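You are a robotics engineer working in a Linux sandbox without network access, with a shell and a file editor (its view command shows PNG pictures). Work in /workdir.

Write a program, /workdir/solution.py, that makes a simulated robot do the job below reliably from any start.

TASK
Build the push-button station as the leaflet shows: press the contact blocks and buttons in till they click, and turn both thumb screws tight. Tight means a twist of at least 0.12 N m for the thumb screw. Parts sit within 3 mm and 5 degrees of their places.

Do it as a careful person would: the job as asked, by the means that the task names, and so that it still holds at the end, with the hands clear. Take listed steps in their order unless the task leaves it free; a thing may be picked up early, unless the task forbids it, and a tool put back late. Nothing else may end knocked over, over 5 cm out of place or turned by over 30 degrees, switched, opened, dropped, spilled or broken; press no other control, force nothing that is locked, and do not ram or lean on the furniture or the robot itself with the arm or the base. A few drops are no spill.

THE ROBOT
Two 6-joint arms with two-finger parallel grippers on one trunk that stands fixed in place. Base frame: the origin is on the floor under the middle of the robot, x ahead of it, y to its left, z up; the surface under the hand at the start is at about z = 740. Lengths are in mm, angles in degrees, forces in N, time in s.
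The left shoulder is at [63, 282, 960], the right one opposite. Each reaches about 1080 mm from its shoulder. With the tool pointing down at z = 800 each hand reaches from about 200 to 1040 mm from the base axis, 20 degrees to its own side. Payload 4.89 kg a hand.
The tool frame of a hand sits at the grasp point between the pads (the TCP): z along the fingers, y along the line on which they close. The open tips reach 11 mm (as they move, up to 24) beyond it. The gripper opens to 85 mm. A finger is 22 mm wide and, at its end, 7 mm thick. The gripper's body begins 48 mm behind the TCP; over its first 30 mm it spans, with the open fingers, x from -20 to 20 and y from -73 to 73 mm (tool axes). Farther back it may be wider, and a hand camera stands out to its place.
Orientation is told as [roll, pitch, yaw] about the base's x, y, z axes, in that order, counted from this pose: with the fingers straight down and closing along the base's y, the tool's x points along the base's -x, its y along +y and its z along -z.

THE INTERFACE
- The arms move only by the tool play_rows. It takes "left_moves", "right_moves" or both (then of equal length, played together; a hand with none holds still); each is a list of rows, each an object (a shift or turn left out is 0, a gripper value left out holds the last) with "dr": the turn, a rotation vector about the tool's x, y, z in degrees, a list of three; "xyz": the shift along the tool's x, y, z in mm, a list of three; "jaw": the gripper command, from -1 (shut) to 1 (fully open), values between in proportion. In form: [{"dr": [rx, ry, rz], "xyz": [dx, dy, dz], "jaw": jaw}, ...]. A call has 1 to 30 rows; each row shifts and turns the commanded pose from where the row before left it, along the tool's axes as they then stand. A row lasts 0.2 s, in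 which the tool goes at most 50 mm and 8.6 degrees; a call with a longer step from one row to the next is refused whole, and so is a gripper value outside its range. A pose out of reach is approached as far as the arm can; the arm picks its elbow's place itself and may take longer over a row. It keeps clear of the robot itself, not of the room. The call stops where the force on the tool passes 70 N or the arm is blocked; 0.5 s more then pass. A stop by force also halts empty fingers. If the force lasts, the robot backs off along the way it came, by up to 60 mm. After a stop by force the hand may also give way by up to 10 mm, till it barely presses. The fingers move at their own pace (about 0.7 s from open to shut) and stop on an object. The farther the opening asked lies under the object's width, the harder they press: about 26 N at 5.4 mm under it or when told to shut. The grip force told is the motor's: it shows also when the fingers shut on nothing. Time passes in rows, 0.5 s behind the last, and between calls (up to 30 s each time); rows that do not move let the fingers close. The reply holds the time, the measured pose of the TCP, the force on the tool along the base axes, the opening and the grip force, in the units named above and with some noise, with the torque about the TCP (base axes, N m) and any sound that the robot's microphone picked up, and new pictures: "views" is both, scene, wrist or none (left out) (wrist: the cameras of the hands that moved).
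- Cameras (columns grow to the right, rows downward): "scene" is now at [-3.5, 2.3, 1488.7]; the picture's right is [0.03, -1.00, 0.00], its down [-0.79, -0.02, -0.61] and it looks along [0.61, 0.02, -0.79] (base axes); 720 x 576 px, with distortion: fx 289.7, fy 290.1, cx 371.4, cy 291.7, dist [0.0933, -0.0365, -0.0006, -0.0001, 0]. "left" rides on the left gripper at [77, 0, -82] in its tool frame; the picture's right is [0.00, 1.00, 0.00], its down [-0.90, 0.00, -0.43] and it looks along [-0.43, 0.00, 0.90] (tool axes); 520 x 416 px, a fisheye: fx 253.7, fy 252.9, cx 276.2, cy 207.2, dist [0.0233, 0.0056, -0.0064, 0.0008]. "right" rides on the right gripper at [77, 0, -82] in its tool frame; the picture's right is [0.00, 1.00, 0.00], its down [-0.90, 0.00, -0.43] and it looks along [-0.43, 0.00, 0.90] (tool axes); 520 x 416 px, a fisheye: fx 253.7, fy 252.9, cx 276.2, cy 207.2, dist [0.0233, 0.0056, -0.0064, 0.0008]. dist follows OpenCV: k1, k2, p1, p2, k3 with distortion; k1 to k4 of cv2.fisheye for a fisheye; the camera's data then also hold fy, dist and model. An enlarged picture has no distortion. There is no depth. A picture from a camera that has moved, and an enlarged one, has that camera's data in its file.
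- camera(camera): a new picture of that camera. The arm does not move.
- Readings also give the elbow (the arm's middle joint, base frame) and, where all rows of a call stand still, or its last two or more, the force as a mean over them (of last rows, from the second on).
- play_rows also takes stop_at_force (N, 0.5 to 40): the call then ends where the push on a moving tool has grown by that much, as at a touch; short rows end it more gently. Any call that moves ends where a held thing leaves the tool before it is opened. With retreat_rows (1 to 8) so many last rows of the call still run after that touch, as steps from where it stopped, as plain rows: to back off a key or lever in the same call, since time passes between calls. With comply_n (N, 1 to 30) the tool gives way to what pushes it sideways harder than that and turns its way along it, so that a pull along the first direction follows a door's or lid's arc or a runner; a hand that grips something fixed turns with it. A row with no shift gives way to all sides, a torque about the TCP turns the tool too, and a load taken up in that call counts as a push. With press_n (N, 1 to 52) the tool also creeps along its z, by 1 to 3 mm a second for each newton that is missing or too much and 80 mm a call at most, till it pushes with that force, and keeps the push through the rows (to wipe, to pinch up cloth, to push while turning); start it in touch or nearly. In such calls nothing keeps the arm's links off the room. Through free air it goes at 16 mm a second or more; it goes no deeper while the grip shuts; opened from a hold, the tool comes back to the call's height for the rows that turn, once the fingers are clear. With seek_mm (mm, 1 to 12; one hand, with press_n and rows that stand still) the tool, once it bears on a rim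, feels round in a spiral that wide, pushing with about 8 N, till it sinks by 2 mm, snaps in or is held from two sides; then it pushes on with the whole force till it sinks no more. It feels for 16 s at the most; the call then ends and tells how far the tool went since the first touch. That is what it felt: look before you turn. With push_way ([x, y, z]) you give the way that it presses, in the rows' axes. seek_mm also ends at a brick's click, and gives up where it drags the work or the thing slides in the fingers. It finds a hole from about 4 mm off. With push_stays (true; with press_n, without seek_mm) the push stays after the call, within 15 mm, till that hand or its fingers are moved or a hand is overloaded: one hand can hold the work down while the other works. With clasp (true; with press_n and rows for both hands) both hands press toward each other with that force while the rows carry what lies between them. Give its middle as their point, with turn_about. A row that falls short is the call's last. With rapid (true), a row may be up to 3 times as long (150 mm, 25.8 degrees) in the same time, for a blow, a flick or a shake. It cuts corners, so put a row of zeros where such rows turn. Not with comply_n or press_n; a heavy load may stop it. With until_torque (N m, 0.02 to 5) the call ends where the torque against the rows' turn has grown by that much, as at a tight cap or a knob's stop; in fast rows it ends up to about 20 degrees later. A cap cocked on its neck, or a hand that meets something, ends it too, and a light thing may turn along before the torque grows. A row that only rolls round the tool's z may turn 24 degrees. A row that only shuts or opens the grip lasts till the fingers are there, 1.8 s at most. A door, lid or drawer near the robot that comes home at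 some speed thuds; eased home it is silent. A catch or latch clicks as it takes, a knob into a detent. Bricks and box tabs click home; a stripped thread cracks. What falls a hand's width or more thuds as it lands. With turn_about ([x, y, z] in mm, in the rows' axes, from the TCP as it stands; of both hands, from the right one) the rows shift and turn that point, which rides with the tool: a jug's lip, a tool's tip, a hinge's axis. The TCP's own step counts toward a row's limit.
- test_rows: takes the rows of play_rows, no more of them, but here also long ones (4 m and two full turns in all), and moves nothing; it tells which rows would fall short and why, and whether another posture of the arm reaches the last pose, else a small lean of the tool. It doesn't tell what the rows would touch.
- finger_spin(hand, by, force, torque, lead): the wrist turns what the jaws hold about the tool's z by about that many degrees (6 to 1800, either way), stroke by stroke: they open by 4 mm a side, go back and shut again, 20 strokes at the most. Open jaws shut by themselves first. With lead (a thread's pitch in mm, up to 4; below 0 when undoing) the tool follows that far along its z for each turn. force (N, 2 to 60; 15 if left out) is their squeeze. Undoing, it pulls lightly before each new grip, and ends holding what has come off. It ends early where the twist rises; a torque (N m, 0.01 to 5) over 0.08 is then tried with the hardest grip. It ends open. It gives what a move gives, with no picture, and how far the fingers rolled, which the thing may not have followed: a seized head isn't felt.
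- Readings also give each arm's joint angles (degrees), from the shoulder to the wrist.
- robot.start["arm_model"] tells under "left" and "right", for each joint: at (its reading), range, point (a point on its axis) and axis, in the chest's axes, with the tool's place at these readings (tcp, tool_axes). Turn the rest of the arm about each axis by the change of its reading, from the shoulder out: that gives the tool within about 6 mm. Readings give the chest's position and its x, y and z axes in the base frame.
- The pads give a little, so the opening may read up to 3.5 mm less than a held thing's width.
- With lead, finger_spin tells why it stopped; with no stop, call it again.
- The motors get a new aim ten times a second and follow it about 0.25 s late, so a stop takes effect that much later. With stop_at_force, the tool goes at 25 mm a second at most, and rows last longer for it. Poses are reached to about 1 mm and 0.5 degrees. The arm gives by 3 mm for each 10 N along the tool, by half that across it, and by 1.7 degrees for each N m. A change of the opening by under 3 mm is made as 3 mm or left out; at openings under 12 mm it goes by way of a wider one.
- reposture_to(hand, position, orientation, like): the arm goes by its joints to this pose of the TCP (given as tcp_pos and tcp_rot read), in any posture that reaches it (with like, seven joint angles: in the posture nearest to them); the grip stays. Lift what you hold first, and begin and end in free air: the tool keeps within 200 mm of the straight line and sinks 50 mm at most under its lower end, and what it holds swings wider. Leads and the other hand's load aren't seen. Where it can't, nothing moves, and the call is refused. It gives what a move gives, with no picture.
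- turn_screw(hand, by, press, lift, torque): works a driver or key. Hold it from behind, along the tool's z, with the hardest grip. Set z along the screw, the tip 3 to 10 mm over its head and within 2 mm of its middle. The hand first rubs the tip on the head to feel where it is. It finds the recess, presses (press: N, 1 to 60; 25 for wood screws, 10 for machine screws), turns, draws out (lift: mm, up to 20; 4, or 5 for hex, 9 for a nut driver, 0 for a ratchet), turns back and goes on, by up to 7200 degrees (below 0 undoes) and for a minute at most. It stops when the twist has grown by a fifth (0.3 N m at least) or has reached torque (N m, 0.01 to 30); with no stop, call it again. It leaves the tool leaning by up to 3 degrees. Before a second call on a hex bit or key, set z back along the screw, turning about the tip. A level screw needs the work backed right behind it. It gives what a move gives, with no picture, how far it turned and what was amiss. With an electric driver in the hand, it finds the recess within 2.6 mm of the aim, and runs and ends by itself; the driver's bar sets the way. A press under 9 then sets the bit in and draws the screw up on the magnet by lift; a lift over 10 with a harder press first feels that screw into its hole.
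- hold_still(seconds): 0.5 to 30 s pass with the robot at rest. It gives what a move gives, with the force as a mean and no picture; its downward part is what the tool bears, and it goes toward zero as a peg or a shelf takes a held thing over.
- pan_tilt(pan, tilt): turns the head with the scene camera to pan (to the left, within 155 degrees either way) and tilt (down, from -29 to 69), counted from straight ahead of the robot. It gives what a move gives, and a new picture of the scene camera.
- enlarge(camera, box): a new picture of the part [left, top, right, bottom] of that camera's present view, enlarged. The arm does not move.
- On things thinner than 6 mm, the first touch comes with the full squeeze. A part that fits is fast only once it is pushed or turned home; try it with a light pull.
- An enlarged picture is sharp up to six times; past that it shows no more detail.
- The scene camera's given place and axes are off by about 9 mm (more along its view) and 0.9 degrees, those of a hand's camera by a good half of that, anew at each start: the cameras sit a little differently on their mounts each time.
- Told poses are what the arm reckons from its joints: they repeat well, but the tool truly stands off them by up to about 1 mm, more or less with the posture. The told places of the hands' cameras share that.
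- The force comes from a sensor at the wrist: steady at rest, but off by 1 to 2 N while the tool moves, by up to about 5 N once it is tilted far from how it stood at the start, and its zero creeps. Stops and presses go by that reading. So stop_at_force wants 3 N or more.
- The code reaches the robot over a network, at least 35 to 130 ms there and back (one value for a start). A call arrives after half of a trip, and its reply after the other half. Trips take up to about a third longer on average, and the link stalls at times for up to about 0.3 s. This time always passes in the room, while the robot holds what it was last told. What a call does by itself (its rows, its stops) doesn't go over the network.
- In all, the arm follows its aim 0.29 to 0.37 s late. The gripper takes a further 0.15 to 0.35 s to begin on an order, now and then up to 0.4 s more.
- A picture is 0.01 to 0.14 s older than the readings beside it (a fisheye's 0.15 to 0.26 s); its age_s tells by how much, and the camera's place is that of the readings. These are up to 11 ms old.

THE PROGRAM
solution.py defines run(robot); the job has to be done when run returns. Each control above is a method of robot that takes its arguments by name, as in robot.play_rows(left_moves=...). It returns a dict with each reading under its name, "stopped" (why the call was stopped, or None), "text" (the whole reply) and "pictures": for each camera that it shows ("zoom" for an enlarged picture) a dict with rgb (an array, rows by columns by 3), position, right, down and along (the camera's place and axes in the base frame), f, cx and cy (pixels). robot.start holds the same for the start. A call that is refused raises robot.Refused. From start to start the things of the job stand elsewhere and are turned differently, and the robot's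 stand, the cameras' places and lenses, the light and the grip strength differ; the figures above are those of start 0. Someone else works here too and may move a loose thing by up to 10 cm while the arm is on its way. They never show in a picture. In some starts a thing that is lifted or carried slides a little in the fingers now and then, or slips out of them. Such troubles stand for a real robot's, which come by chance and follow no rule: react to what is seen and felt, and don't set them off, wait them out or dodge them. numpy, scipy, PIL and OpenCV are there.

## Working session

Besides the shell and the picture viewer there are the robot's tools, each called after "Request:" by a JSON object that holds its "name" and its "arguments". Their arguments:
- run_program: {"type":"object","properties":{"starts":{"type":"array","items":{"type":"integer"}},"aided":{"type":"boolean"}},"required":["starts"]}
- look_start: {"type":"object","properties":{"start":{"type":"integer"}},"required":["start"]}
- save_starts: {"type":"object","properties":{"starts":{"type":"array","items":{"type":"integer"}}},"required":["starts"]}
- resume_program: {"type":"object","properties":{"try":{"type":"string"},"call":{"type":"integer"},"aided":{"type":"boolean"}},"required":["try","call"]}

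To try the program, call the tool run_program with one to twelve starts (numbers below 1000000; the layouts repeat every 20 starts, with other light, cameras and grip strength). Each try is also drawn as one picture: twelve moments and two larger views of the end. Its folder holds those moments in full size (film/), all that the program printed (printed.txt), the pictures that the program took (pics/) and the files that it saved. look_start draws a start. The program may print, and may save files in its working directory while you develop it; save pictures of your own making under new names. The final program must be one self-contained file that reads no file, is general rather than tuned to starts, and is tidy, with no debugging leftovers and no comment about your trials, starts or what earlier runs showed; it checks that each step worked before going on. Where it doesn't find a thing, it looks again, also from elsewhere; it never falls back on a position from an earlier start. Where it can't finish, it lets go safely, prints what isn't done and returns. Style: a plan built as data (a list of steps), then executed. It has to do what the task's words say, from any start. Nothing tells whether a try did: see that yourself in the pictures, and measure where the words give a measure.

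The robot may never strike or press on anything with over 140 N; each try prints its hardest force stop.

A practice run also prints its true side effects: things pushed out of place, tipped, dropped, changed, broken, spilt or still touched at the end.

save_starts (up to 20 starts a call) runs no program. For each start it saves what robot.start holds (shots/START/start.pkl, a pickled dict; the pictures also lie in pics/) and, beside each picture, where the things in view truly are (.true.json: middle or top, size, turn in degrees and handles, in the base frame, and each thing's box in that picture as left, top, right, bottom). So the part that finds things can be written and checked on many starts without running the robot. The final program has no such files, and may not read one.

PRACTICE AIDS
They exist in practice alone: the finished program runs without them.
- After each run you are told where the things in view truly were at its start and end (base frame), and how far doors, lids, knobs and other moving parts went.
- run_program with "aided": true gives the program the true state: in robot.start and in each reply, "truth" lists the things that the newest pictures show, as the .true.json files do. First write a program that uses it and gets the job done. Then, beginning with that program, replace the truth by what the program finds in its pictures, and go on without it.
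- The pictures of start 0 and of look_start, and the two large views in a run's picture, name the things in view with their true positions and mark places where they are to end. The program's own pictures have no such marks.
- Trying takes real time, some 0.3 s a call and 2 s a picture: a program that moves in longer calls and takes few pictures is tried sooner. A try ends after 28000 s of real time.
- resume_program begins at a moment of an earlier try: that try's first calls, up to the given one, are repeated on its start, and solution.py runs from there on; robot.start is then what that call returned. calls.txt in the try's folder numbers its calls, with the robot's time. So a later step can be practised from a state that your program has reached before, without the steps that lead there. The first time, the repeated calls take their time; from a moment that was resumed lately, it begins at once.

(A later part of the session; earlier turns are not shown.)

```bash
cd /workdir && cat dev/p1_vision.py
```

```text
"""Builds the push-button station: contact blocks, lid, thumb screws, buttons.

The scene camera finds the parts, a hand camera measures them by fitting their outlines, and every
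part is lined up in a picture that shows it together with its place. Units: mm, degrees, N.
"""
import contextlib
import copy
import functools
import itertools
from collections import Counter, namedtuple

import cv2
import numpy as np
from scipy import ndimage
from scipy.optimize import least_squares
from scipy.spatial import ConvexHull, cKDTree
from scipy.spatial.distance import cdist
from scipy.spatial.transform import Rotation

# ---------------------------------------------------------------- geometry

TABLE = 740.0
WORK_X, WORK_Y = (165.0, 900.0), (-540.0, 540.0)
X, Y, Z = np.eye(3)
FINGERS_DOWN = np.diag([-1.0, 1.0, -1.0])


def turn(vector):
    return Rotation.from_rotvec(np.array(vector, float), degrees=True).as_matrix()


def turn_of(matrix):
    return Rotation.from_matrix(matrix).as_rotvec(degrees=True)


def turn_between(start, end):
    """The shortest turn, as a vector in degrees, that takes one direction to the other."""
    axis = np.cross(start, end)
    return axis / max(length(axis), 1e-9) * np.degrees(np.arctan2(length(axis), np.dot(start, end)))


def wrap(angle, period=360.0):
    return (angle + period / 2) % period - period / 2


def bearing(vector):
    return float(np.degrees(np.arctan2(vector[1], vector[0])))


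def length(vector):
    return float(np.linalg.norm(vector))


class Pose:
    """A place p and axes R (columns). pose @ other chains poses; pose(points) maps points."""

    def __init__(self, p=(0, 0, 0), R=None):
        self.p = np.array(p, float)
        self.R = np.eye(3) if R is None else np.array(R, float)

    def __call__(self, points):
        return np.asarray(points, float) @ self.R.T + self.p

    def __matmul__(self, other):
        return Pose(self(other.p), self.R @ other.R)

    def inverse(self):
        return Pose(-self.R.T @ self.p, self.R.T)

    def shifted(self, by):
        return Pose(self.p + by, self.R)

    @property
    def yaw(self):
        """Heading of the pose, read from its y axis, which stays level in all poses used here."""
        return float(wrap(bearing(self.R[:, 1]) - 90))


def level(x, y, z, yaw=0.0):
    return Pose((x, y, z), turn(Z * yaw))


def beyond(edge, points):
    """How far points lie outside the table's edge, which is given as a convex hull's line equations."""
    return (np.asarray(points)[..., :2] @ edge[:, :2].T + edge[:, 2]).max(axis=-1)


def tool_axes(yaw, tilt=0.0):
    """Fingers down, then tilted about their closing line (above 0 lifts the camera) and turned."""
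    return turn(Z * yaw) @ turn(Y * tilt) @ FINGERS_DOWN


# ---------------------------------------------------------------- shapes

class Solid:
    """A convex piece of a shape, a flat mark or a bore.

    Its outline is looked for if it has a colour. If it hides, it covers what lies behind it.
    """

    def __init__(self, colour, points, hides=True, bore=False):
        self.colour, self.points, self.bore = colour, np.array(points, float), bore
        self.bulky = not bore and np.linalg.matrix_rank(self.points - self.points[0], tol=1e-6) == 3
        self.hides = hides and self.bulky
        self.planes = np.unique(ConvexHull(self.points).equations.round(5), axis=0) if self.bulky else np.empty((0, 4))

    def at(self, pose):
        moved, normals = copy.copy(self), self.planes[:, :3] @ pose.R.T
        moved.points, moved.planes = pose(self.points), np.column_stack([normals, self.planes[:, 3] - normals @ pose.p])
        return moved

    def distance(self, points):
        """About how far points lie outside the solid (below 0: inside)."""
        return (points @ self.planes[:, :3].T + self.planes[:, 3]).max(axis=1)

    def skin(self):
        """Points spread over the surface."""
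        low, high = self.points.min(axis=0), self.points.max(axis=0)
        spacing = 6.0 if length(high - low) < 300 else 10.0
        ticks = [np.linspace(a, b, int((b - a) / spacing) + 2) for a, b in zip(low, high)]
        points = np.array(list(itertools.product(*ticks)))
        return np.vstack([self.points[::2], points[np.abs(self.distance(points) + 1.5) < 2.5]])

    def crossed(self, eye, points, grown, beyond):
        """Which of the sight lines from eye to the points (or on beyond them) pass through the solid."""
        start = self.planes[:, :3] @ eye + self.planes[:, 3] - grown
        rate = (points - eye) @ self.planes[:, :3].T
        when = -start / np.where(np.abs(rate) < 1e-9, 1e-9, rate)
        enter = np.where(rate < 0, when, 0).max(axis=1)
        leave = np.where(rate >= 0, when, np.inf if beyond else 1).min(axis=1)
        return enter < (leave if beyond else np.minimum(leave, 1))


def box(xs, ys, zs):
    return list(itertools.product(xs, ys, zs))


def both(half, middle=0.0):
    return middle - half, middle + half


def drum(*rings, x=0.0, sides=36):
    """Corner points of an upright round body, given as rings of (diameter, height)."""
    angles = np.linspace(0, 2 * np.pi, sides, endpoint=False)
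    return [(x + d / 2 * np.cos(a), d / 2 * np.sin(a), z) for d, z in rings for a in angles]


def placed(shape, pose):
    return [solid.at(pose) for solid in shape]


# ---------------------------------------------------------------- pictures

TABLE_TINT = np.array([1.0, 0.9, 0.72])
COLOURLESS = ("white", "grey", "black")
EDGE_MIX = {"green": (-1, 1, 0), "red": (1, -1, 0), "blue": (-1, 0, 1), "yellow": (0, 1, -1),
            "grey": (-1, 0, 0.8), "white": (-0.5, 0, 1), "black": (-0.4, -0.4, -0.2)}


def ramp(values, low, high):
    return np.clip((values - low) / (high - low), 0, 1).astype(np.float32)


def sample(image, uv):
    uv = np.asarray(uv)
    return ndimage.map_coordinates(image, [uv[..., 1], uv[..., 0]], order=1, mode="nearest")


def table_tint(rgb):
    """The colour of the table top in a picture that shows much of it."""
    pixels = cv2.blur(rgb, (5, 5))[::3, ::3].reshape(-1, 3).astype(float) + 1
    ratios = pixels / pixels[:, :1]
    near = (np.abs(ratios - TABLE_TINT).max(axis=1) < 0.14) & (pixels[:, 1] > 0.4 * np.median(pixels[:, 1]))
    return np.median(ratios[near], axis=0) if near.mean() > 0.03 else TABLE_TINT


class View:
    """An enlarged picture (no distortion) with its camera's pose: x right, y down, z along.

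    Beyond the table's edge, colourless things cannot be told from the floor and are left out.
    """

    def __init__(self, picture, camera, tint, covers=(), edge=None):
        self.camera, self.covers = camera, list(covers)
        self.f, self.centre = picture["f"], np.array([picture["cx"], picture["cy"]])
        self.rgb = (picture["rgb"] * (TABLE_TINT / tint)).astype(np.float32)
        self.size = np.array(self.rgb.shape[1::-1])
        soft = cv2.GaussianBlur(self.rgb, (0, 0), 1.2) / TABLE_TINT.astype(np.float32)
        r, g, b = np.log(soft + 4).transpose(2, 0, 1)
        plain = (np.abs(r - g) < 0.08) & (np.abs(b - g) < 0.1) & (g > np.percentile(g, 80) - 0.9)
        self.light = float(np.exp(np.median(g[plain]) if plain.mean() > 0.02 else np.percentile(g, 85)))
        shade = g - np.log(self.light)
        self.maps = {"green": ramp(g - np.maximum(r, b - 0.15), 0.22, 0.42),
                     "red": ramp(r - g, 0.45, 0.75),
                     "blue": ramp(b - np.maximum(r, g), 0.45, 0.7),
                     "yellow": ramp(np.minimum(r, g) - b, 0.3, 0.6) * ramp(r - g, -0.35, -0.15) * ramp(shade, -1.1, -0.8)}
        pixels = np.dstack(np.meshgrid(*map(np.arange, self.size)))
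        self.backed = np.float32(np.ones_like(shade) if edge is None else beyond(edge, self.on_level(pixels, TABLE)) < 0)
        neutral = self.backed * (1 - np.max(list(self.maps.values()), axis=0))
        self.maps["black"] = neutral * ramp(-shade, 0.6, 1.0)
        self.maps["grey"] = np.maximum(neutral * ramp(b - r, 0.045, 0.13), self.maps["black"])
        self.maps["white"] = self.maps["grey"] - self.maps["black"]
        self.maps["table"] = neutral - self.maps["grey"]
        self.edges = {}

    def edge_image(self, colour):
        if colour not in self.edges:
            mixed = self.rgb @ np.array(EDGE_MIX[colour], np.float32) / self.light
            self.edges[colour] = cv2.GaussianBlur(mixed, (0, 0), 1.0)
        return self.edges[colour]

    def project(self, points, camera=None):
        camera = camera or self.camera
        local = (np.asarray(points, float) - camera.p) @ camera.R
        return self.centre + self.f * local[..., :2] / np.maximum(local[..., 2:], 1.0)

    def on_level(self, uv, z):
        offset = (np.asarray(uv, float) - self.centre) / self.f
        rays = np.concatenate([offset, np.ones_like(offset[..., :1])], axis=-1) @ self.camera.R.T
        return self.camera.p + rays * (z - self.camera.p[2]) / np.minimum(rays[..., 2:], -0.05)

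    def scale(self, point):
        """Pixels to the mm at that point."""
        return self.f / max(float((point - self.camera.p) @ self.camera.R[:, 2]), 1.0)

    def shows(self, uv, margin=0):
        return ((uv >= margin) & (uv <= self.size - 1 - margin)).all(axis=-1)


Outline = namedtuple("Outline", "points normals colours")


def rim(view, solid, spacing):
    """Points along a solid's outline in the picture, with the outward direction at each."""
    if solid.bore:
        lower, upper = np.split(solid.points, 2)
        outward = upper - upper.mean(axis=0)
        corners = np.where((np.sum(outward * (view.camera.p - upper), axis=1) > 0)[:, None], upper, lower)
    else:
        order = cv2.convexHull(view.project(solid.points).astype(np.float32), returnPoints=False).ravel()
        corners = solid.points[order]
    uv = view.project(corners)
    sides = np.roll(uv, -1, axis=0) - uv
    spans = np.linalg.norm(sides, axis=1) + 1e-9
    ends = np.cumsum(spans)
    count = int(np.clip(ends[-1] / spacing, 12, 400))
    along = (np.arange(count) + 0.5) * ends[-1] / count
    k = np.searchsorted(ends, along)
    share = 1 - (ends[k] - along) / spans[k]
    points = corners[k] + (np.roll(corners, -1, axis=0) - corners)[k] * share[:, None]
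    normals = sides[k][:, ::-1] * [1, -1] / spans[k][:, None]
    normals *= np.sign(np.sum(normals * (view.project(points) - uv.mean(axis=0))))
    return points, normals


def outline(view, shape, covers=(), spacing=6.0):
    """The visible stretches of a placed shape's outlines."""
    eye, found = view.camera.p, []
    for solid in shape:
        if not solid.colour:
            continue
        points, normals = rim(view, solid, spacing)
        uv = view.project(points)
        seen = view.shows(uv, 3) & ((sample(view.backed, uv) > 0.5) | (solid.colour not in COLOURLESS))
        for other in shape:
            if other is solid or not other.bulky or not seen.any():
                continue
            if other.colour == solid.colour and solid.bulky:
                seen &= ~other.crossed(eye, points, 0.1, True)
            elif other.hides:
                seen &= ~other.crossed(eye, points, -0.15, False)
        for other in itertools.chain(view.covers, covers):
            if other.hides and seen.any():
                seen &= ~other.crossed(eye, points, 0.0, False)
        found.append((points[seen], normals[seen], np.full(seen.sum(), solid.colour)))
    return Outline(*(np.concatenate(column) for column in zip(*found)))


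def find_edges(view, line, reach):
    """For each outline point the nearby place where its colour ends, and how clear that edge is."""
    uv = view.project(line.points)
    steps = np.arange(-int(reach) - 2, int(reach) + 3)
    across = line.normals[:, ::-1] * [1, -1]
    probes = (uv[:, None, None] + line.normals[:, None, None] * steps[None, :, None, None]
              + across[:, None, None] * np.array([-2.0, 0.0, 2.0])[None, None, :, None])
    profile = np.zeros(probes.shape[:2])
    for colour in set(line.colours):
        chosen = line.colours == colour
        profile[chosen] = sample(view.edge_image(colour), probes[chosen]).mean(axis=2)
    drop = profile[:, :-2] - profile[:, 2:]
    steps = steps[1:-1]
    peak = (drop[:, 1:-1] >= drop[:, :-2]) & (drop[:, 1:-1] >= drop[:, 2:])
    merit = np.where(peak, drop[:, 1:-1], 0) * np.exp(-0.5 * (steps[1:-1] / reach) ** 2)
    best, rows = merit.argmax(axis=1) + 1, np.arange(len(uv))
    left, top, right = drop[rows, best - 1], drop[rows, best], drop[rows, best + 1]
    shift = steps[best] + np.clip(0.5 * (right - left) / np.maximum(2 * top - left - right, 1e-6), -0.5, 0.5)
    return uv + line.normals * shift[:, None], ramp(top, 0.006, 0.03) * (merit.max(axis=1, initial=0) > 0)


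def nudged(pose, change, axes):
    """The pose after a shift (first three) and a turn about its own origin (last three) along these axes."""
    return Pose(pose.p + axes @ change[:3], turn(axes @ change[3:]) @ pose.R)


ON_TABLE = (10, 10, 0, 0, 0, 20)
ON_LEVEL = (10, 10, 1, 0, 0, 20)
NEARLY_LEVEL = (10, 10, 10, 2, 2, 5)
ANYHOW = (10, 10, 10, 20, 20, 20)


def fit(views, shape, pose, free=ON_TABLE, axes=np.eye(3), covers=(), reach=3.0):
    """Moves a shape till its outlines lie on the pictures' edges.

    free tells how far it is expected to shift along and turn about the axes (0: not at all).
    """
    free = np.array(free, float)
    loose, change = free > 0, np.zeros(6)
    scale = np.mean([view.scale(pose.p) for view in views])
    for span in np.maximum(np.array([1, 1, 0.6, 0.35, 0.2, 0.1]) * reach * scale, 3):
        now = nudged(pose, change, axes)
        lines = [outline(view, placed(shape, now), covers) for view in views]
        edges, clear = zip(*(find_edges(view, line, span) for view, line in zip(views, lines)))
        clear = np.concatenate(clear)
        if len(clear) < 10:
            return pose
        trust = clear * 8 * len(views) / (len(clear) * max(0.25 * scale, 0.5) ** 2)

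        def misses(trial):
            move = nudged(pose, trial, axes) @ now.inverse()
            return np.concatenate([np.sum((view.project(move(line.points)) - found) * line.normals, axis=1)
                                   for view, line, found in zip(views, lines, edges)])

        for _ in range(4):
            miss = misses(change)
            slopes = np.column_stack([(misses(change + 0.01 * unit) - miss) / 0.01 for unit in np.eye(6)[loose]])
            weight = trust / (1 + (miss / max(0.25 * span, 0.7)) ** 2) ** 2
            normal = slopes.T @ (slopes * weight[:, None]) + np.diag(free[loose] ** -2)
            change[loose] -= np.linalg.solve(normal, slopes.T @ (weight * miss) + change[loose] / free[loose] ** 2)
    return nudged(pose, change, axes)


def contrast(view, line, shifts, depths):
    """For each shift, how much of its colour lies just inside the outline and not just outside. Black may shine grey."""
    uv = view.project(line.points[None] + np.asarray(shifts)[:, None])
    total = np.zeros(len(uv))
    for colour, depth in itertools.product(set(line.colours), depths):
        chosen = line.colours == colour
        inner, outer = (tuple(np.clip(np.rint(uv[:, chosen] + out * line.normals[chosen]), 0, view.size - 1).astype(int).T[::-1])
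                        for out in (-depth, depth))
        step = view.maps[colour][inner] - view.maps[colour][outer]
        if colour == "black":
            step = step + 0.6 * view.maps["white"][inner] * (1 - view.maps["grey"][outer])
        total += step.sum(axis=0)
    return total / (len(depths) * len(line.points))


def search(views, shape, poses, radius, covers=(), step=1.5, ways=(X, Y)):
    """Each pose shifted along the ways by up to radius to where it matches best: (score, pose), best first."""
    ticks = np.arange(-int(radius / step), int(radius / step) + 1) * step
    shifts = np.array([shift for shift in itertools.product(ticks, repeat=len(ways)) if length(shift) <= radius]) @ np.array(ways)
    found = []
    for pose in poses:
        solids, scores = placed(shape, pose), np.zeros(len(shifts))
        for view in views:
            depth = max(step * view.scale(pose.p), 1.5)
            line = outline(view, solids, covers, spacing=1.7 * depth)
            if len(line.points) >= 10:
                scores += contrast(view, line, shifts, (depth, 2 * depth)) / len(views)
        found.append((float(scores.max()), pose.shifted(shifts[scores.argmax()])))
    return sorted(found, key=lambda match: -match[0])
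```

```bash
cd /workdir && cat dev/p2_parts.py
```

```text
# ---------------------------------------------------------------- the parts

FLOOR, RIM, DECK = 4.0, 22.0, 48.0
SEATS = (-63.0, -21.0, 21.0, 63.0)
HOLES = (-102.0, 102.0)
SIDES = (-1, 1)
ROUND = 15

# tips: where the finger tips go, in the part's frame. use: "fit" puts the part in, "pass" leaves its top
# free for the other hand, "lift" only serves to lay it down elsewhere, with its side "down" to the table.
Grip = namedtuple("Grip", "use tips width down")
Sign = namedtuple("Sign", "colour middle size")
SLANT = (X + Z) / np.sqrt(2)


class Kind:
    """A sort of thing.

    shape: its solids, with z up from the middle of its foot.
    period: the turn about z after which it looks the same.
    leans: the turns from upright in which it can rest on the table, the usual one first.
    grips: the ways to hold it, the one for fitting it first.
    signs: how many of its first solids are big enough to give it away.
    """

    def __init__(self, name, shape, period=360, leans=(Z * 0,), grips=(), signs=1, size=None):
        self.name, self.shape, self.period, self.grips = name, shape, period, grips
        self.signs = [Sign(solid.colour, (solid.points.min(axis=0) + solid.points.max(axis=0)) / 2,
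                           np.array(size or np.ptp(solid.points, axis=0)[:2])) for solid in shape[:signs]]
        self.colour, self.middle, (self.size, breadth) = self.signs[0]
        self.oblong = self.size > 1.5 * breadth
        self.skin = np.vstack([solid.skin() for solid in shape if solid.hides])
        self.corners = np.vstack([solid.points for solid in shape])
        self.height = self.corners[:, 2].max()
        self.rests = [Pose(Z * -(self.corners @ turn(lean)[2]).min(), turn(lean)) for lean in leans]


class Thing:
    def __init__(self, kind, pose):
        self.kind, self.pose, self.score, self.seen = kind, pose, 0.0, 0.0

    @property
    def shape(self):
        return placed(self.kind.shape, self.pose)

    @property
    def skin(self):
        return self.pose(self.kind.skin)

    @property
    def middle(self):
        return self.pose(self.kind.middle)

    def near(self, point, within):
        return np.linalg.norm(self.skin - point, axis=1).min() < within

    def rated(self, views, covers=()):
        """Sets how well the pictures show the thing at its pose (score, up to 1) and along how many mm of outline."""
        scores, self.seen = [], 0.0
        for view in views:
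            scale = view.scale(self.middle)
            line = outline(view, self.shape, covers, spacing=max(scale, 2))
            if len(line.points) >= 10:
                scores.append(contrast(view, line, [(0, 0, 0)], (max(scale, 1.5), max(2.5 * scale, 3)))[0])
                self.seen += len(line.points) * max(scale, 2) / scale / len(views)
        self.score = float(sum(scores) / max(len(scores), len(views) - 1, 1))
        return self

    def support(self, benefit=0.0):
        """Of two readings of the same spot, the one that explains more edges has more support."""
        return (self.score + benefit - 0.35) * np.sqrt(self.seen)


def grip(use, point, along, across, width, down=None):
    """Finger tips at the point, the fingers pointing along one axis and closing along the other."""
    tips = Pose(point, np.column_stack([np.cross(across, along), across, along]))
    return Grip(use, tips, width, along if down is None else down)


def block(colour):
    shape = [Solid(colour, box(both(5.8), both(14.8), (0,)) + box(both(7), both(16), (1.2, 25))),
             Solid("black", box(both(3), both(4), (25, 28)))]
    grips = [grip("fit", (0, 0, 13), -Z, X, 14), grip("pass", (4, 0, 12.5), X, Y, 32),
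             grip("pass", (0, 5, 0), -Y, X, 14), grip("lift", (-2, 0, 15), SLANT, Y, 32, down=X),
             grip("lift", (3, 0, 14), X, Z, 27), grip("lift", (0, 0, 13), -Z, Y, 32), grip("lift", (0, 4, 12.5), -Y, X, 14),
             grip("lift", (0, 0, 12), Z, Y, 32, down=SLANT), grip("lift", (0, 0, 12), Z, X, 14)]
    return Kind(colour + " block", shape, 180, (Y * 90, Z * 0, X * 90), grips, size=(27, 27))


BARREL = Solid("black", drum((20, 0), (22, 1), (22, 14)))


def button(colour):
    shape = [Solid(colour, drum((25, 22.5), (25, 31.5), (23, 32.7), (12, 33))), Solid("black", drum((30, 14), (30, 19.5))),
             BARREL, Solid(None, drum((30, 19.5), (30, 21.3))),
             Solid(colour if colour == "white" else None, drum((29, 21.8), (28, 22.5)))]
    grips = [grip("fit", (0, 0, 24), -Z, X, 25), grip("pass", (7, 0, 9), X, Y, 30),
             grip("lift", (3, 0, 19), SLANT, Y, 30, down=X), grip("lift", (0, 0, 11), Z, Y, 22, down=SLANT)]
    return Kind(colour + " button", shape, ROUND, (Z * 0, Y * 73, Y * 180), grips, signs=2)


def mushroom():
    shape = [Solid("red", drum((34, 28), (40, 30), (40, 37), (36, 41), (22, 43.3), (8, 44))),
             Solid("black", drum((30, 14), (30, 22))), BARREL, Solid(None, drum((18, 22), (18, 28)))]
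    grips = [grip("fit", (0, 0, 28), -Z, X, 39.5), grip("pass", (6, 0, 10), X, Y, 30),
             grip("lift", (3, 0, 17), SLANT, Y, 30, down=X), grip("lift", (5, 0, 34), X, Y, 39.5),
             grip("lift", (0, 0, 11), Z, Y, 22, down=SLANT)]
    return Kind("mushroom button", shape, ROUND, (Z * 0, Y * 73, Y * 180), grips, signs=2)


def screw():
    shape = [Solid("black", drum((17.7, 16), (17.7, 30))), Solid("white", drum((3.5, 0), (5, 1), (5, 16), sides=12))]
    grips = [grip("fit", (0, 0, 22.5), -Z, X, 17.7), grip("pass", (4, 0, 2.5), X, Y, 5),
             grip("lift", (0, 0, 21), SLANT, Y, 17.7, down=X), grip("lift", (0, 0, 25), Z, Y, 17.7, down=SLANT)]
    kind = Kind("thumb screw", shape, ROUND, (Z * 0, Y * 90, Y * 180), grips)
    kind.rests[0] = Pose(Z * 4)
    return kind


def lid():
    shape = [Solid("yellow", box(both(115), both(29), (0, 26)), hides=False),
             Solid(None, box(both(115), both(29), (0, 22)))]
    for x, colour in zip(SEATS, ("green", "blue", "white", "red")):
        shape.append(Solid(colour, box(both(15, x), (-26, -19), (26.01,))))
        shape.append(Solid("grey", drum((22.8, 22.2), (22.8, 26), x=x), bore=True))
    shape += [Solid("grey", drum((6.2, 22.2), (6.2, 26), x=x, sides=16), bore=True) for x in HOLES]
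    grips = [grip("fit", (x, 0, 8), -Z, Y, 58) for x in (0, -30, 30)]
    for side in SIDES:
        grips += [grip("lift", (0, 12 * side, 13), -side * Y, Z, 26, down=(-side * Y - Z) / np.sqrt(2))]
        grips += [grip("lift", (113.7 * end, 4 * side, 9), (side * Y + Z) / np.sqrt(2), X, 2.6, down=side * Y) for end in SIDES]
    return Kind("lid", shape, 360, (Z * 0, X * 90, X * -90, X * 180), grips)


def base():
    shape = [Solid("grey", box(both(115), both(29), (0, RIM)), hides=False),
             Solid("grey", [(-x, y, z + 12) for y, z, x in drum((15, 115), (15, 128), (9, 132), sides=12)])]
    for end, hole in zip(SIDES, HOLES):
        shape += [Solid(None, box(both(115), (26.5 * end, 29 * end), (0, RIM))),
                  Solid("grey", box((94.5 * end, 110 * end), both(12), (FLOOR, 43.4))),
                  Solid("black", drum((5.7, 43.41), x=hole, sides=16))]
        shape += [Solid("grey", box((100.5 * end, 112.7 * end), (15.5 * side, 26 * side), (FLOOR, 29))
                        + box((103.5 * end, 109.7 * end), (18.5 * side, 23 * side), (34,))) for side in SIDES]
    for x, colour in zip(SEATS, ("green", "green", "green", "red")):
        shape.append(Solid(colour, box(both(6, x), both(14), (FLOOR,))))
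        for side in SIDES:
            shape += [Solid(None, box((x + 7.3 * side, x + 10 * side), both(12), (FLOOR - 1, FLOOR + 4))),
                      Solid(None, box(both(5, x), (16.3 * side, 19 * side), (FLOOR - 1, FLOOR + 4)))]
    return Kind("base", shape)


GREEN_BLOCK, RED_BLOCK = block("green"), block("red")
GREEN_BUTTON, BLUE_BUTTON, WHITE_BUTTON = button("green"), button("blue"), button("white")
MUSHROOM, SCREW, LID, BASE = mushroom(), screw(), lid(), base()
STAND = Kind("screw stand", [Solid("white", box(both(45), both(20), (20,))), Solid(None, box(both(45), both(20), (0, 20)))], 180)
LEAFLET = Kind("leaflet", [Solid("white", box(both(210), (0, 2), (0,)) + box(both(210), (135, 137), (265,)))])


def tip_of(opening):
    """How far the finger tips stand beyond the TCP."""
    return float(np.sqrt(57.5 ** 2 - (opening / 2 - 5.7) ** 2) - 33.2)


@functools.lru_cache(maxsize=None)
def fingers(opening):
    """The two fingers in the tool frame."""
    tip, half = tip_of(opening), opening / 2
    shape = []
    for side in SIDES:
        def slab(width, inner, outer, z):
            return box(both(width), (side * inner, side * outer), (z,))
        shape += [Solid(None, slab(11, half, half + 7.5, tip) + slab(11, half, half + 7.5, tip - 38)),
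                  Solid(None, slab(8, half + 7, half + 14, tip - 16) + slab(8, half + 7, half + 14, tip - 38)),
                  Solid(None, slab(19.5, half + 2, half + 14, tip - 38) + slab(19.5, half + 2, half + 32, tip - 51)
                        + slab(19.5, 4, half + 32, -52))]
    return shape


BODY = [Solid(None, box(both(20), both(48), (-48, -78))),
        Solid(None, drum((86, -78), (90, -190), sides=12)),
        Solid(None, drum((125, -190), (125, -310), sides=12)),
        Solid(None, box((20, 98), both(20), (-112, -72)))]


# ---------------------------------------------------------------- finding things

CELL = 3.0
SURE = 0.42
EXPLAINED_BY = {"white": COLOURLESS, "black": ("grey", "black")}

Area = namedtuple("Area", "cells usable")


def area_between(low, high, edge=None):
    """A grid of table points between two corners; usable are those within the table's edge."""
    cells = np.stack(np.meshgrid(*(np.arange(a, b, CELL) for a, b in zip(low, high)), indexing="ij"), axis=-1)
    return Area(cells, np.ones(cells.shape[:2], bool) if edge is None else beyond(edge, cells) < 0)


def laid_out(view, image, area, height):
    """A map of the picture laid out on the area, as if all it shows lay at this height."""
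    uv = view.project(np.dstack([area.cells, np.full(area.usable.shape, TABLE + height)])).astype(np.float32)
    return cv2.remap(image, uv, None, cv2.INTER_LINEAR, borderMode=cv2.BORDER_CONSTANT) * area.usable


def paint(mask, view, solid, margin, value=1):
    """Sets a solid's silhouette and a margin round it, or wipes the silhouette out."""
    hull = cv2.convexHull(np.clip(view.project(solid.points), -1e4, 1e4).astype(np.int32))
    if value:
        cv2.polylines(mask, [hull], True, 1, min(1 + 2 * int(margin * view.scale(solid.points[0])), 99))
    cv2.fillConvexPoly(mask, hull, value)


def silhouette(view, solids, margin):
    mask = np.zeros(view.size[::-1], np.uint8)
    for solid in solids:
        paint(mask, view, solid, margin)
    return mask


def unexplained(view, colour, known, margin, rest=0.0):
    """Where the picture shows a colour; where known things account for it, only this rest of it."""
    mask = np.zeros(view.size[::-1], np.uint8)
    for thing in known:
        for solid in sorted(thing.shape, key=lambda solid: solid.points[:, 2].max()):
            if thing.kind is LEAFLET or solid.bore or solid.colour in EXPLAINED_BY.get(colour, (colour,)):
                paint(mask, view, solid, margin)
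            elif solid.colour == LID.colour:
                paint(mask, view, solid, margin, 0)
    return view.maps[colour] * (1 - (1 - rest) * mask) * (1 - silhouette(view, view.covers, 3))


def patches(view, kind, sign, area, known, count):
    """Up to count places, as (point, heading), that show a patch of the sign's colour and size."""
    height, half = kind.rests[0](sign.middle)[2], sign.size / 2
    plan = laid_out(view, unexplained(view, sign.colour, known, 3), area, height)
    ticks = np.arange(-int(length(half) / CELL) - 6, int(length(half) / CELL) + 7) * CELL
    offsets = np.stack(np.meshgrid(ticks, ticks, indexing="ij"), axis=-1)
    yaws, answers = np.arange(0, 180 if kind.oblong else 1, 6), []
    for yaw in yaws:
        outside = (np.abs(offsets @ turn(Z * yaw)[:2, :2]) - half).max(axis=-1)
        inner, ring = outside < 0, (outside > 6) & (outside < 15)
        kernel = (inner / inner.sum() - ring / ring.sum()).astype(np.float32)
        answers.append(cv2.filter2D(plan, -1, kernel, borderType=cv2.BORDER_CONSTANT))
    best, found = np.max(answers, axis=0), []
    while len(found) < count and best.max() > 0.14:
        cell = np.unravel_index(best.argmax(), best.shape)
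        found.append((np.append(area.cells[cell], TABLE + height), yaws[np.argmax([a[cell] for a in answers])]))
        best[np.linalg.norm(area.cells - area.cells[cell], axis=-1) < 1.5 * half[1] + 8] = 0
    return found


def refitted(views, thing, covers=(), free=ON_TABLE, reach=3.0):
    centring = Pose(-thing.kind.middle)
    found = fit(views, placed(thing.kind.shape, centring), Pose(thing.middle, thing.pose.R), free, covers=covers, reach=reach)
    return Thing(thing.kind, found @ centring).rated(views, covers)


def identify(view, kind, sign, point, yaw, covers):
    """The way to rest on the table that best matches a patch; the kind's usual one wins a close call."""
    pixel, matches = view.project(point), []
    for number, rest in enumerate(kind.rests):
        if kind.oblong:
            yaws = [yaw + half + off for half in range(0, kind.period, 180) for off in (-3, 0, 3)]
        else:
            yaws = range(0, kind.period if abs(rest.R[2, 2]) > 0.99 else 360, 15)
        middle = view.on_level(pixel, TABLE + rest(sign.middle)[2])
        poses = [Pose(middle, turn(Z * angle) @ rest.R) @ Pose(-sign.middle) for angle in yaws]
        benefit = 0 if number else 0.15 / max(view.scale(point), 1)
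        matches += [(score + benefit, benefit, pose)
                    for score, pose in search([view], kind.shape, poses, 9 if kind.oblong else 6, covers)[:3]]
    best = max(match[0] for match in matches)
    things = [(refitted([view], Thing(kind, pose), covers), benefit) for score, benefit, pose in matches if score >= best - 0.35]
    return max(things, key=lambda entry: entry[0].support(entry[1]))[0]


def covers_near(things, point, within=45.0):
    return [solid for thing in things if thing.near(point, within) for solid in thing.shape if solid.hides]


def find(view, wanted, area, known=(), covers=(), doubts=()):
    """The things that rest on the table within the area, beside those known. wanted tells how many of each kind.

    doubts are things that were looked for closely in vain; a match there has to be very good.
    """
    wanted, found = Counter(wanted), []

    def merit(thing):
        return thing.score - 0.3 * sum(doubt.kind is thing.kind and length(doubt.middle - thing.middle) < 20 for doubt in doubts)

    for number, kind in itertools.product(range(2), list(wanted)):
        if not wanted[kind] or number >= len(kind.signs):
            continue
        rivals = [kind] if number else [other for other in wanted if (other.colour, other.oblong) == (kind.colour, kind.oblong)]
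        others, options = [*known, *found], []
        count = sum(wanted[rival] for rival in rivals) + 3 + len(doubts)
        for point, yaw in patches(view, kind, kind.signs[number], area, others, count):
            near = [*covers, *covers_near(others, point)]
            options.append(max((identify(view, rival, rival.signs[number], point, yaw, near) for rival in rivals), key=merit))
        for thing in sorted(options, key=merit, reverse=True):
            if merit(thing) > SURE and wanted[thing.kind] and all(length(thing.middle - other.middle) > 15 for other in found):
                wanted[thing.kind] -= 1
                found.append(thing)
    return found


def clumps(views, kind, sign, point, radius, known):
    """Up to two places in space, as (point, long axis), where all views show the sign's colour."""
    ticks = np.arange(-radius, radius + 1, 4.0)
    grid = np.stack(np.meshgrid(point[0] + ticks, point[1] + ticks, TABLE + np.arange(4, 90, 4.0), indexing="ij"), axis=-1)
    votes, found = np.ones(grid.shape[:3]), []
    for view in views:
        uv = view.project(grid)
        blurred = cv2.GaussianBlur(unexplained(view, sign.colour, known, 1, rest=0.25), (0, 0), 4 * view.scale(point))
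        votes *= (0.03 + sample(blurred, uv) * view.shows(uv)) ** (1 / len(views))
    while len(found) < 2 and votes.max() > 0.3:
        labels, _ = ndimage.label(votes > 0.6 * votes.max())
        points = grid[labels > 0 if kind.oblong else labels == labels.flat[votes.argmax()]]
        middle = points.mean(axis=0)
        found.append((middle, np.linalg.svd(points - middle, full_matrices=False)[2][0]))
        votes[labels == labels.flat[votes.argmax()]] = 0
        votes[np.linalg.norm((grid - middle)[..., :2], axis=-1) < kind.size * 0.8] = 0
    return found


def attitudes(kind, axis):
    """Axes that cover the ways in which a thing can lie; for an oblong one along the given axis, but for half turns."""
    if kind.oblong:
        return [turn(Z * (bearing(axis) + yaw)) @ turn(Y * pitch) @ turn(X * roll)
                for yaw in (-4, 0, 4) for pitch in (-12, -6, 0, 6, 12) for roll in range(90, 270, 12)]
    return [turn(Z * yaw) @ turn(Y * tilt) @ turn(Z * spin) for tilt in range(0, 181, 18)
            for yaw in np.linspace(0, 360, 1 + int(19 * np.sin(np.radians(tilt))), endpoint=False)
            for spin in range(0, kind.period, 20)]


def find_anyhow(views, kind, point, radius, known, likely=()):
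    """A thing of this kind near the point, however it lies and on whatever; None if there is none.

    The likely poses and those at rest on the table win a close call.
    """
    def settled(thing, *rounds):
        covers = covers_near(known, thing.middle, kind.size / 2 + 30)
        for free, reach in rounds:
            thing = refitted(views, thing, covers, free, reach)
        return thing

    def possible(thing):
        gaps = [min(solid.distance(thing.shape[0].points).min() + 5, solid.distance(thing.middle[None])[0])
                for solid in covers_near(known, thing.middle)]
        return thing.score > SURE and min([*gaps, thing.pose(kind.corners)[:, 2].min() - TABLE + 5]) > 0

    area = area_between(point[:2] - radius, point[:2] + radius)
    matches = [(settled(thing, (ON_TABLE, 3)), 0.06) for view in views for thing in find(view, [kind], area, known)]
    matches += [(settled(Thing(kind, pose), (NEARLY_LEVEL, 4), (NEARLY_LEVEL, 2)), 0.06) for pose in likely]
    step = 4 if kind.oblong else 2.5
    for sign in kind.signs:
        for middle, axis in clumps(views, kind, sign, point, radius, known):
            poses = [Pose(middle, axes) @ Pose(-sign.middle) for axes in attitudes(kind, axis)]
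            poses = [pose for _, pose in search(views, kind.shape, poses, 3 * step, (), step, (X, Y, Z))[:60]]
            covers = covers_near(known, middle, kind.size / 2 + 30)
            matches += [(settled(Thing(kind, pose), (ANYHOW, 1.5 * step), (ANYHOW, 2)), 0)
                        for _, pose in search(views, kind.shape, poses, 2 * step, covers, step, (X, Y, Z))[:8]]
    if kind.oblong and matches:
        best = max(matches, key=lambda entry: entry[0].score)[0]
        twins = [Pose(best.middle, best.pose.R @ turn(180 * axis)) @ Pose(-kind.middle) for axis in (X, Y, Z)]
        matches += [(settled(Thing(kind, pose), (ANYHOW, 2)), 0) for pose in twins]
    matches = [(thing.support(benefit), thing) for thing, benefit in matches if possible(thing)]
    return max(matches, key=lambda entry: entry[0], default=(0, None))[1]
```

```bash
cd /workdir && cat dev/p3_robot.py
```

```text
# ---------------------------------------------------------------- the robot

class Setback(Exception):
    """Something did not go as planned; the step may be tried again."""


class Unreachable(Setback):
    """This hand cannot get there."""


class Link:
    """The robot, its newest readings and the sounds heard since they were last cleared."""

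    def __init__(self, robot):
        self.robot, self.readings, self.sounds = robot, dict(robot.start), ""

    def call(self, control, **arguments):
        try:
            reply = getattr(self.robot, control)(**arguments)
        except self.robot.Refused as refusal:
            raise Setback(f"{control} was refused: {refusal}") from None
        self.readings.update(reply)
        self.sounds += str(reply.get("heard", ""))
        return reply

    @property
    def clicked(self):
        return "snap" in self.sounds or "click" in self.sounds


def camera_of(picture):
    axes = np.column_stack([picture["right"], picture["down"], picture["along"]])
    return Pose(picture["position"], Rotation.from_matrix(axes).as_matrix())


class Head:
    """The scene camera, turned to the table."""

    def __init__(self, link):
        self.link, self.error = link, Pose()
        self.whole = link.call("pan_tilt", pan=0, tilt=55)["pictures"]["scene"]

    def look(self):
        """Enlargements of the table, side by side, as one view."""
        whole = self.whole
        local = camera_of(whole).inverse()(box(WORK_X, WORK_Y, (TABLE,)))
        uv = (whole["cx"], whole["cy"]) + whole["f"] * local[:, :2] / local[:, 2:]
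        size = np.array(whole["rgb"].shape[1::-1])
        low, high = np.maximum(uv.min(axis=0) - 8, 0), np.minimum(uv.max(axis=0) + 8, size)
        middle = (low[0] + high[0]) / 2
        tiles = [self.link.call("enlarge", camera="scene", box=[int(a), int(low[1]), int(b), int(high[1])])["pictures"]["zoom"]
                 for a, b in ((low[0], middle + 6), (middle - 6, high[0]))]
        first = tiles[0]
        zoom = first["f"] / tiles[1]["f"]
        shift = np.array([first["cx"], first["cy"]]) - zoom * np.array([tiles[1]["cx"], tiles[1]["cy"]])
        canvas = (int(shift[0] + zoom * tiles[1]["rgb"].shape[1]), first["rgb"].shape[0])
        rgb = cv2.warpAffine(tiles[1]["rgb"], np.column_stack([zoom * np.eye(2), shift]), canvas, borderMode=cv2.BORDER_REPLICATE)
        seam = int(shift[0] + first["rgb"].shape[1]) // 2
        rgb[:, :seam] = first["rgb"][:, :seam]
        return View(dict(first, rgb=rgb), camera_of(first) @ self.error, table_tint(rgb))

    def correct(self, things):
        """Learns how the camera sits on its mount from things whose places a hand camera has measured."""
        view, pixels, points = self.look(), [], []
        for thing in things:
            _, start = search([view], thing.kind.shape, [thing.pose @ Pose(R=turn(Z * yaw)) for yaw in (-2, 0, 2)], 35, step=2)[0]
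            pixels.append(view.project(refitted([view], Thing(thing.kind, start)).shape[0].points))
            points.append(thing.shape[0].points)

        def misses(change):
            camera = view.camera @ Pose(change[:3], turn(change[3:]))
            return np.append(view.project(points, camera) - pixels, change / (9, 9, 12, 0.9, 0.9, 0.9))

        change = least_squares(misses, np.zeros(6), loss="soft_l1").x
        self.error = self.error @ Pose(change[:3], turn(change[3:]))


SHOULDER, WRIST_BEHIND, WRIST_ASIDE, WRIST_LINK, JOINT_RADIUS = (60.0, 420.0), 242.0, 134.0, 100.0, 65.0
SPAN = (295.0, 885.0)

# How far a load may sit off where it is thought to be: along and about the tool's axes.
FROM_TABLE = (0.3, 0.5, 2.5, 0.2, 0.7, 0.2)
FROM_HAND = (0.8, 0.5, 1.5, 0.3, 2.0, 0.3)
UNSURE = (2.5, 0.5, 2.5, 0.3, 6.0, 0.3)


class Hand:
    """One arm with its gripper and camera. load is the thing it holds, with its pose in the tool frame."""

    def __init__(self, link, side):
        self.link, self.side = link, side
        self.load, self.grip, self.leeway, self.fumbles, self.table_edge = None, None, UNSURE, 0, None
        self.sign = 1 if side == "left" else -1
        self.shoulder = np.array(SHOULDER) * (1, self.sign)
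        self.home = Pose((400, 310 * self.sign, 1280), tool_axes(0))
        self.whole = link.robot.start["pictures"][side]
        self.mount = self.pose.inverse() @ camera_of(self.whole)
        self.tint = table_tint(self.whole["rgb"])

    @property
    def pose(self):
        angles = self.link.readings[self.side + "_tcp_rot"]
        return Pose(self.link.readings[self.side + "_tcp_pos"],
                    Rotation.from_euler("xyz", angles, degrees=True).as_matrix() @ FINGERS_DOWN)

    @property
    def opening(self):
        return float(self.link.readings[self.side + "_gripper_width"])

    @property
    def held(self):
        """The load as a thing in the base frame."""
        return Thing(self.load.kind, self.pose @ self.load.pose)

    def span(self, point):
        return length(point[:2] - self.shoulder)

    def reaches(self, point, stretch=0):
        return SPAN[0] - stretch < self.span(point) < SPAN[1] + stretch

    def within_span(self, pose):
        """The pose, drawn toward or away from the shoulder as far as the wrist needs."""
        out = pose(Z * -WRIST_BEHIND)[:2] - self.shoulder
        return pose.shifted(np.append(out * (np.clip(length(out), *SPAN) / length(out) - 1), 0))

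    def solids(self, opening=None):
        shape = fingers(round(self.opening if opening is None else opening)) + BODY
        return shape + ([solid for solid in self.load.shape if solid.colour and solid.bulky] if self.load else [])

    def room(self, pose, points, opening=None):
        """How near the wrist, the hand and its load would come to these points, up to 30 mm; -30 if they met the table."""
        solids, across = self.solids(opening), turn(Z * self.heading(pose)) @ Y
        link = np.cross(pose.R[:, 2], across)
        joints = pose(Z * -WRIST_BEHIND) - WRIST_LINK * link / length(link) + np.outer((0, self.sign * WRIST_ASIDE), across)
        lowest = [pose(solid.points)[:, 2].min() for solid in solids if not solid.colour]
        if min(*lowest, joints[0, 2] - JOINT_RADIUS) < TABLE + 1:
            return -30.0
        local = pose.inverse()(points)
        local = local[(np.abs(local - (0, 0, -110)) < (165, 130, 230)).all(axis=1)]
        return min(cdist(joints, points).min(initial=99) - JOINT_RADIUS, *(solid.distance(local).min(initial=30) for solid in solids))

    def heading(self, pose):
        """Which way the arm points when the hand is at this pose."""
        out = pose(Z * -WRIST_BEHIND)[:2] - self.shoulder
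        return bearing(out) + self.sign * np.degrees(np.arcsin(min(WRIST_ASIDE / length(out), 1)))

    def wrist(self, pose):
        """A pose's lean from straight down, its yaw, and its roll from the middle of the wrist's range."""
        lean, middle = turn_between(-Z, pose.R[:, 2]), self.heading(pose)
        roll = wrap(Pose(R=turn(-lean) @ pose.R).yaw - middle)
        return lean, middle + roll, roll

    def course(self, way, step, swing, first=None):
        """Poses from the present one along the way, so that the wrist stays within its range."""
        poses = [first or self.pose]
        for goal in way:
            start = poses[-1]
            (lean0, yaw0, _), (lean1, yaw1, _) = self.wrist(start), self.wrist(goal)
            count = int(max(length(goal.p - start.p) / step, np.hypot(yaw1 - yaw0, length(lean1 - lean0)) / swing)) + 1
            poses += [Pose(start.p + t * (goal.p - start.p), turn(lean0 + t * (lean1 - lean0)) @ tool_axes(yaw0 + t * (yaw1 - yaw0)))
                      for t in np.arange(1, count + 1) / count]
        return poses

    def rows(self, way, step, swing=8.0):
        poses = self.course(way, step, swing)
        steps = [a.inverse() @ b for a, b in zip(poses, poses[1:])]
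        return [{"xyz": step.p.tolist(), "dr": turn_of(step.R).tolist()} for step in steps]

    def can_follow(self, way):
        rows = self.rows(way[:-3][::1 + len(way) // 16] + way[-3:], 150, 40)
        return "fall short" not in self.link.call("test_rows", **{self.side + "_moves": rows[:30]})["text"]

    def play(self, rows, **options):
        """Plays rows; returns why they were stopped, or None."""
        for first in range(0, len(rows), 30):
            stopped = self.link.call("play_rows", **{self.side + "_moves": rows[first:first + 30]}, **options)["stopped"]
            if self.load and not self.holds():
                name, self.load = self.load.kind.name, None
                raise Setback(f"the {name} slipped out of the {self.side} hand")
            if stopped:
                return stopped
        return None

    def holds(self):
        width = self.grip.width
        return width - min(4.5, 0.7 * width) < self.opening < width + 3

    def follow(self, way, within=1.5, opening=None, step=None):
        """Goes through free air along the way and ends at rest, within so many mm of its last pose if it can."""
        for _ in range(3):
            rows = self.rows(way, step or (30 if self.load else 48)) + [{}]
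            if opening is not None:
                rows[0]["jaw"] = float(opening) / 42.5 - 1
            stopped = self.play(rows)
            if stopped:
                raise Setback(f"the {self.side} hand was held up: {stopped}")
            way, miss = way[-1:], way[-1].inverse() @ self.pose
            if length(miss.p) < within and length(turn_of(miss.R)) < max(within, 0.6):
                return
        if length(miss.p) > 4 or length(turn_of(miss.R)) > 3:
            raise Unreachable(f"the {self.side} hand does not get there")

    def feel(self, goal, step=4.0):
        """Goes slowly to the goal or till it touches; returns how far it stayed short."""
        self.play(self.rows([goal], step) + [{}], stop_at_force=5)
        return length(self.pose.p - goal.p)

    def press(self, force, seek=None):
        """Pushes straight down; with seek it first feels round for the way in."""
        options = {"seek_mm": seek} if seek else {}
        self.play([{}] * (2 if seek else 10), press_n=force, push_way=(-self.pose.R[2]).tolist(), **options)

    def open(self, opening):
        self.load = None
        self.play([{"jaw": min(float(opening) / 42.5 - 1, 1.0)}])

    def shut(self):
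        self.play([{"jaw": -1.0}])

    def back_off(self, by=35.0):
        """Draws the hand back along its fingers."""
        self.play(self.rows([self.pose @ Pose(Z * -by)], 12) + [{}])

    def let_go(self, back=35.0):
        self.open(self.opening + 7)
        self.back_off(back)

    def take(self, thing, grip, leeway):
        """Shuts on a thing, which centres it between the fingers."""
        self.grip, self.leeway, self.fumbles = grip, leeway, 0
        self.shut()
        if not self.holds():
            found = self.opening
            self.open(max(found, grip.width) + 7)
            raise Setback(f"the fingers met {found:.0f} mm instead of the {thing.kind.name}")
        tips = self.pose.inverse() @ thing.pose @ grip.tips
        pitch = np.degrees(np.arctan2(tips.R[0, 2], tips.R[2, 2]))
        squared = Pose(tips.p * (1, 0, 1), turn(Y * pitch) @ turn(Z * (180 if tips.R[1, 1] < 0 else 0)))
        self.load = Thing(thing.kind, squared @ grip.tips.inverse())

    def look(self, point, width):
        """An enlarged picture of so many mm round a point."""
        camera = self.pose @ self.mount
        local = camera.inverse()(point)
        aside = max(length(local[:2]), 1e-6)
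        middle = (self.whole["cx"], self.whole["cy"]) + self.whole["f"] * np.arctan2(aside, local[2]) * local[:2] / aside
        size = np.array(self.whole["rgb"].shape[1::-1])
        half = min(self.whole["f"] * np.arctan(width / 2 / length(local)), size.min() / 2 - 1)
        middle = np.clip(middle, half, size - half)
        picture = self.link.call("enlarge", camera=self.side, box=[int(v) for v in (*(middle - half), *(middle + half))])
        covers = placed(fingers(round(self.opening)) + BODY[:1], self.pose)
        return View(picture["pictures"]["zoom"], camera, self.tint, covers, self.table_edge)

    def check_load(self, view):
        """Measures how the load sits, if the picture shows that; it can slide along the pads and turn between them."""
        kind, tool = self.load.kind, self.pose
        pivot = tool @ Pose(Z * (tip_of(self.opening) - 6))
        offset = pivot.inverse() @ self.held.pose
        shape = placed(kind.shape, offset)

        def sitting(start):
            found = fit([view], shape, start, self.leeway, tool.R, reach=2.0)
            thing, moved = Thing(kind, found @ offset).rated([view]), pivot.inverse() @ found
            return thing.score - 0.03 * length(np.append(moved.p, turn_of(moved.R)) / self.leeway), thing

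        slid = search([view], shape, [pivot], 12, ways=tool.R.T[2:])
        turned = search([view], shape, [pivot @ Pose(R=turn(Y * pitch)) for pitch in range(-40, 41, 10)], 10, ways=tool.R.T[::2])
        _, best = max(map(sitting, [pivot] + [pose for _, pose in slid + turned[:4]]), key=lambda entry: entry[0])
        if best.score > SURE:
            self.load.pose = tool.inverse() @ best.pose
```

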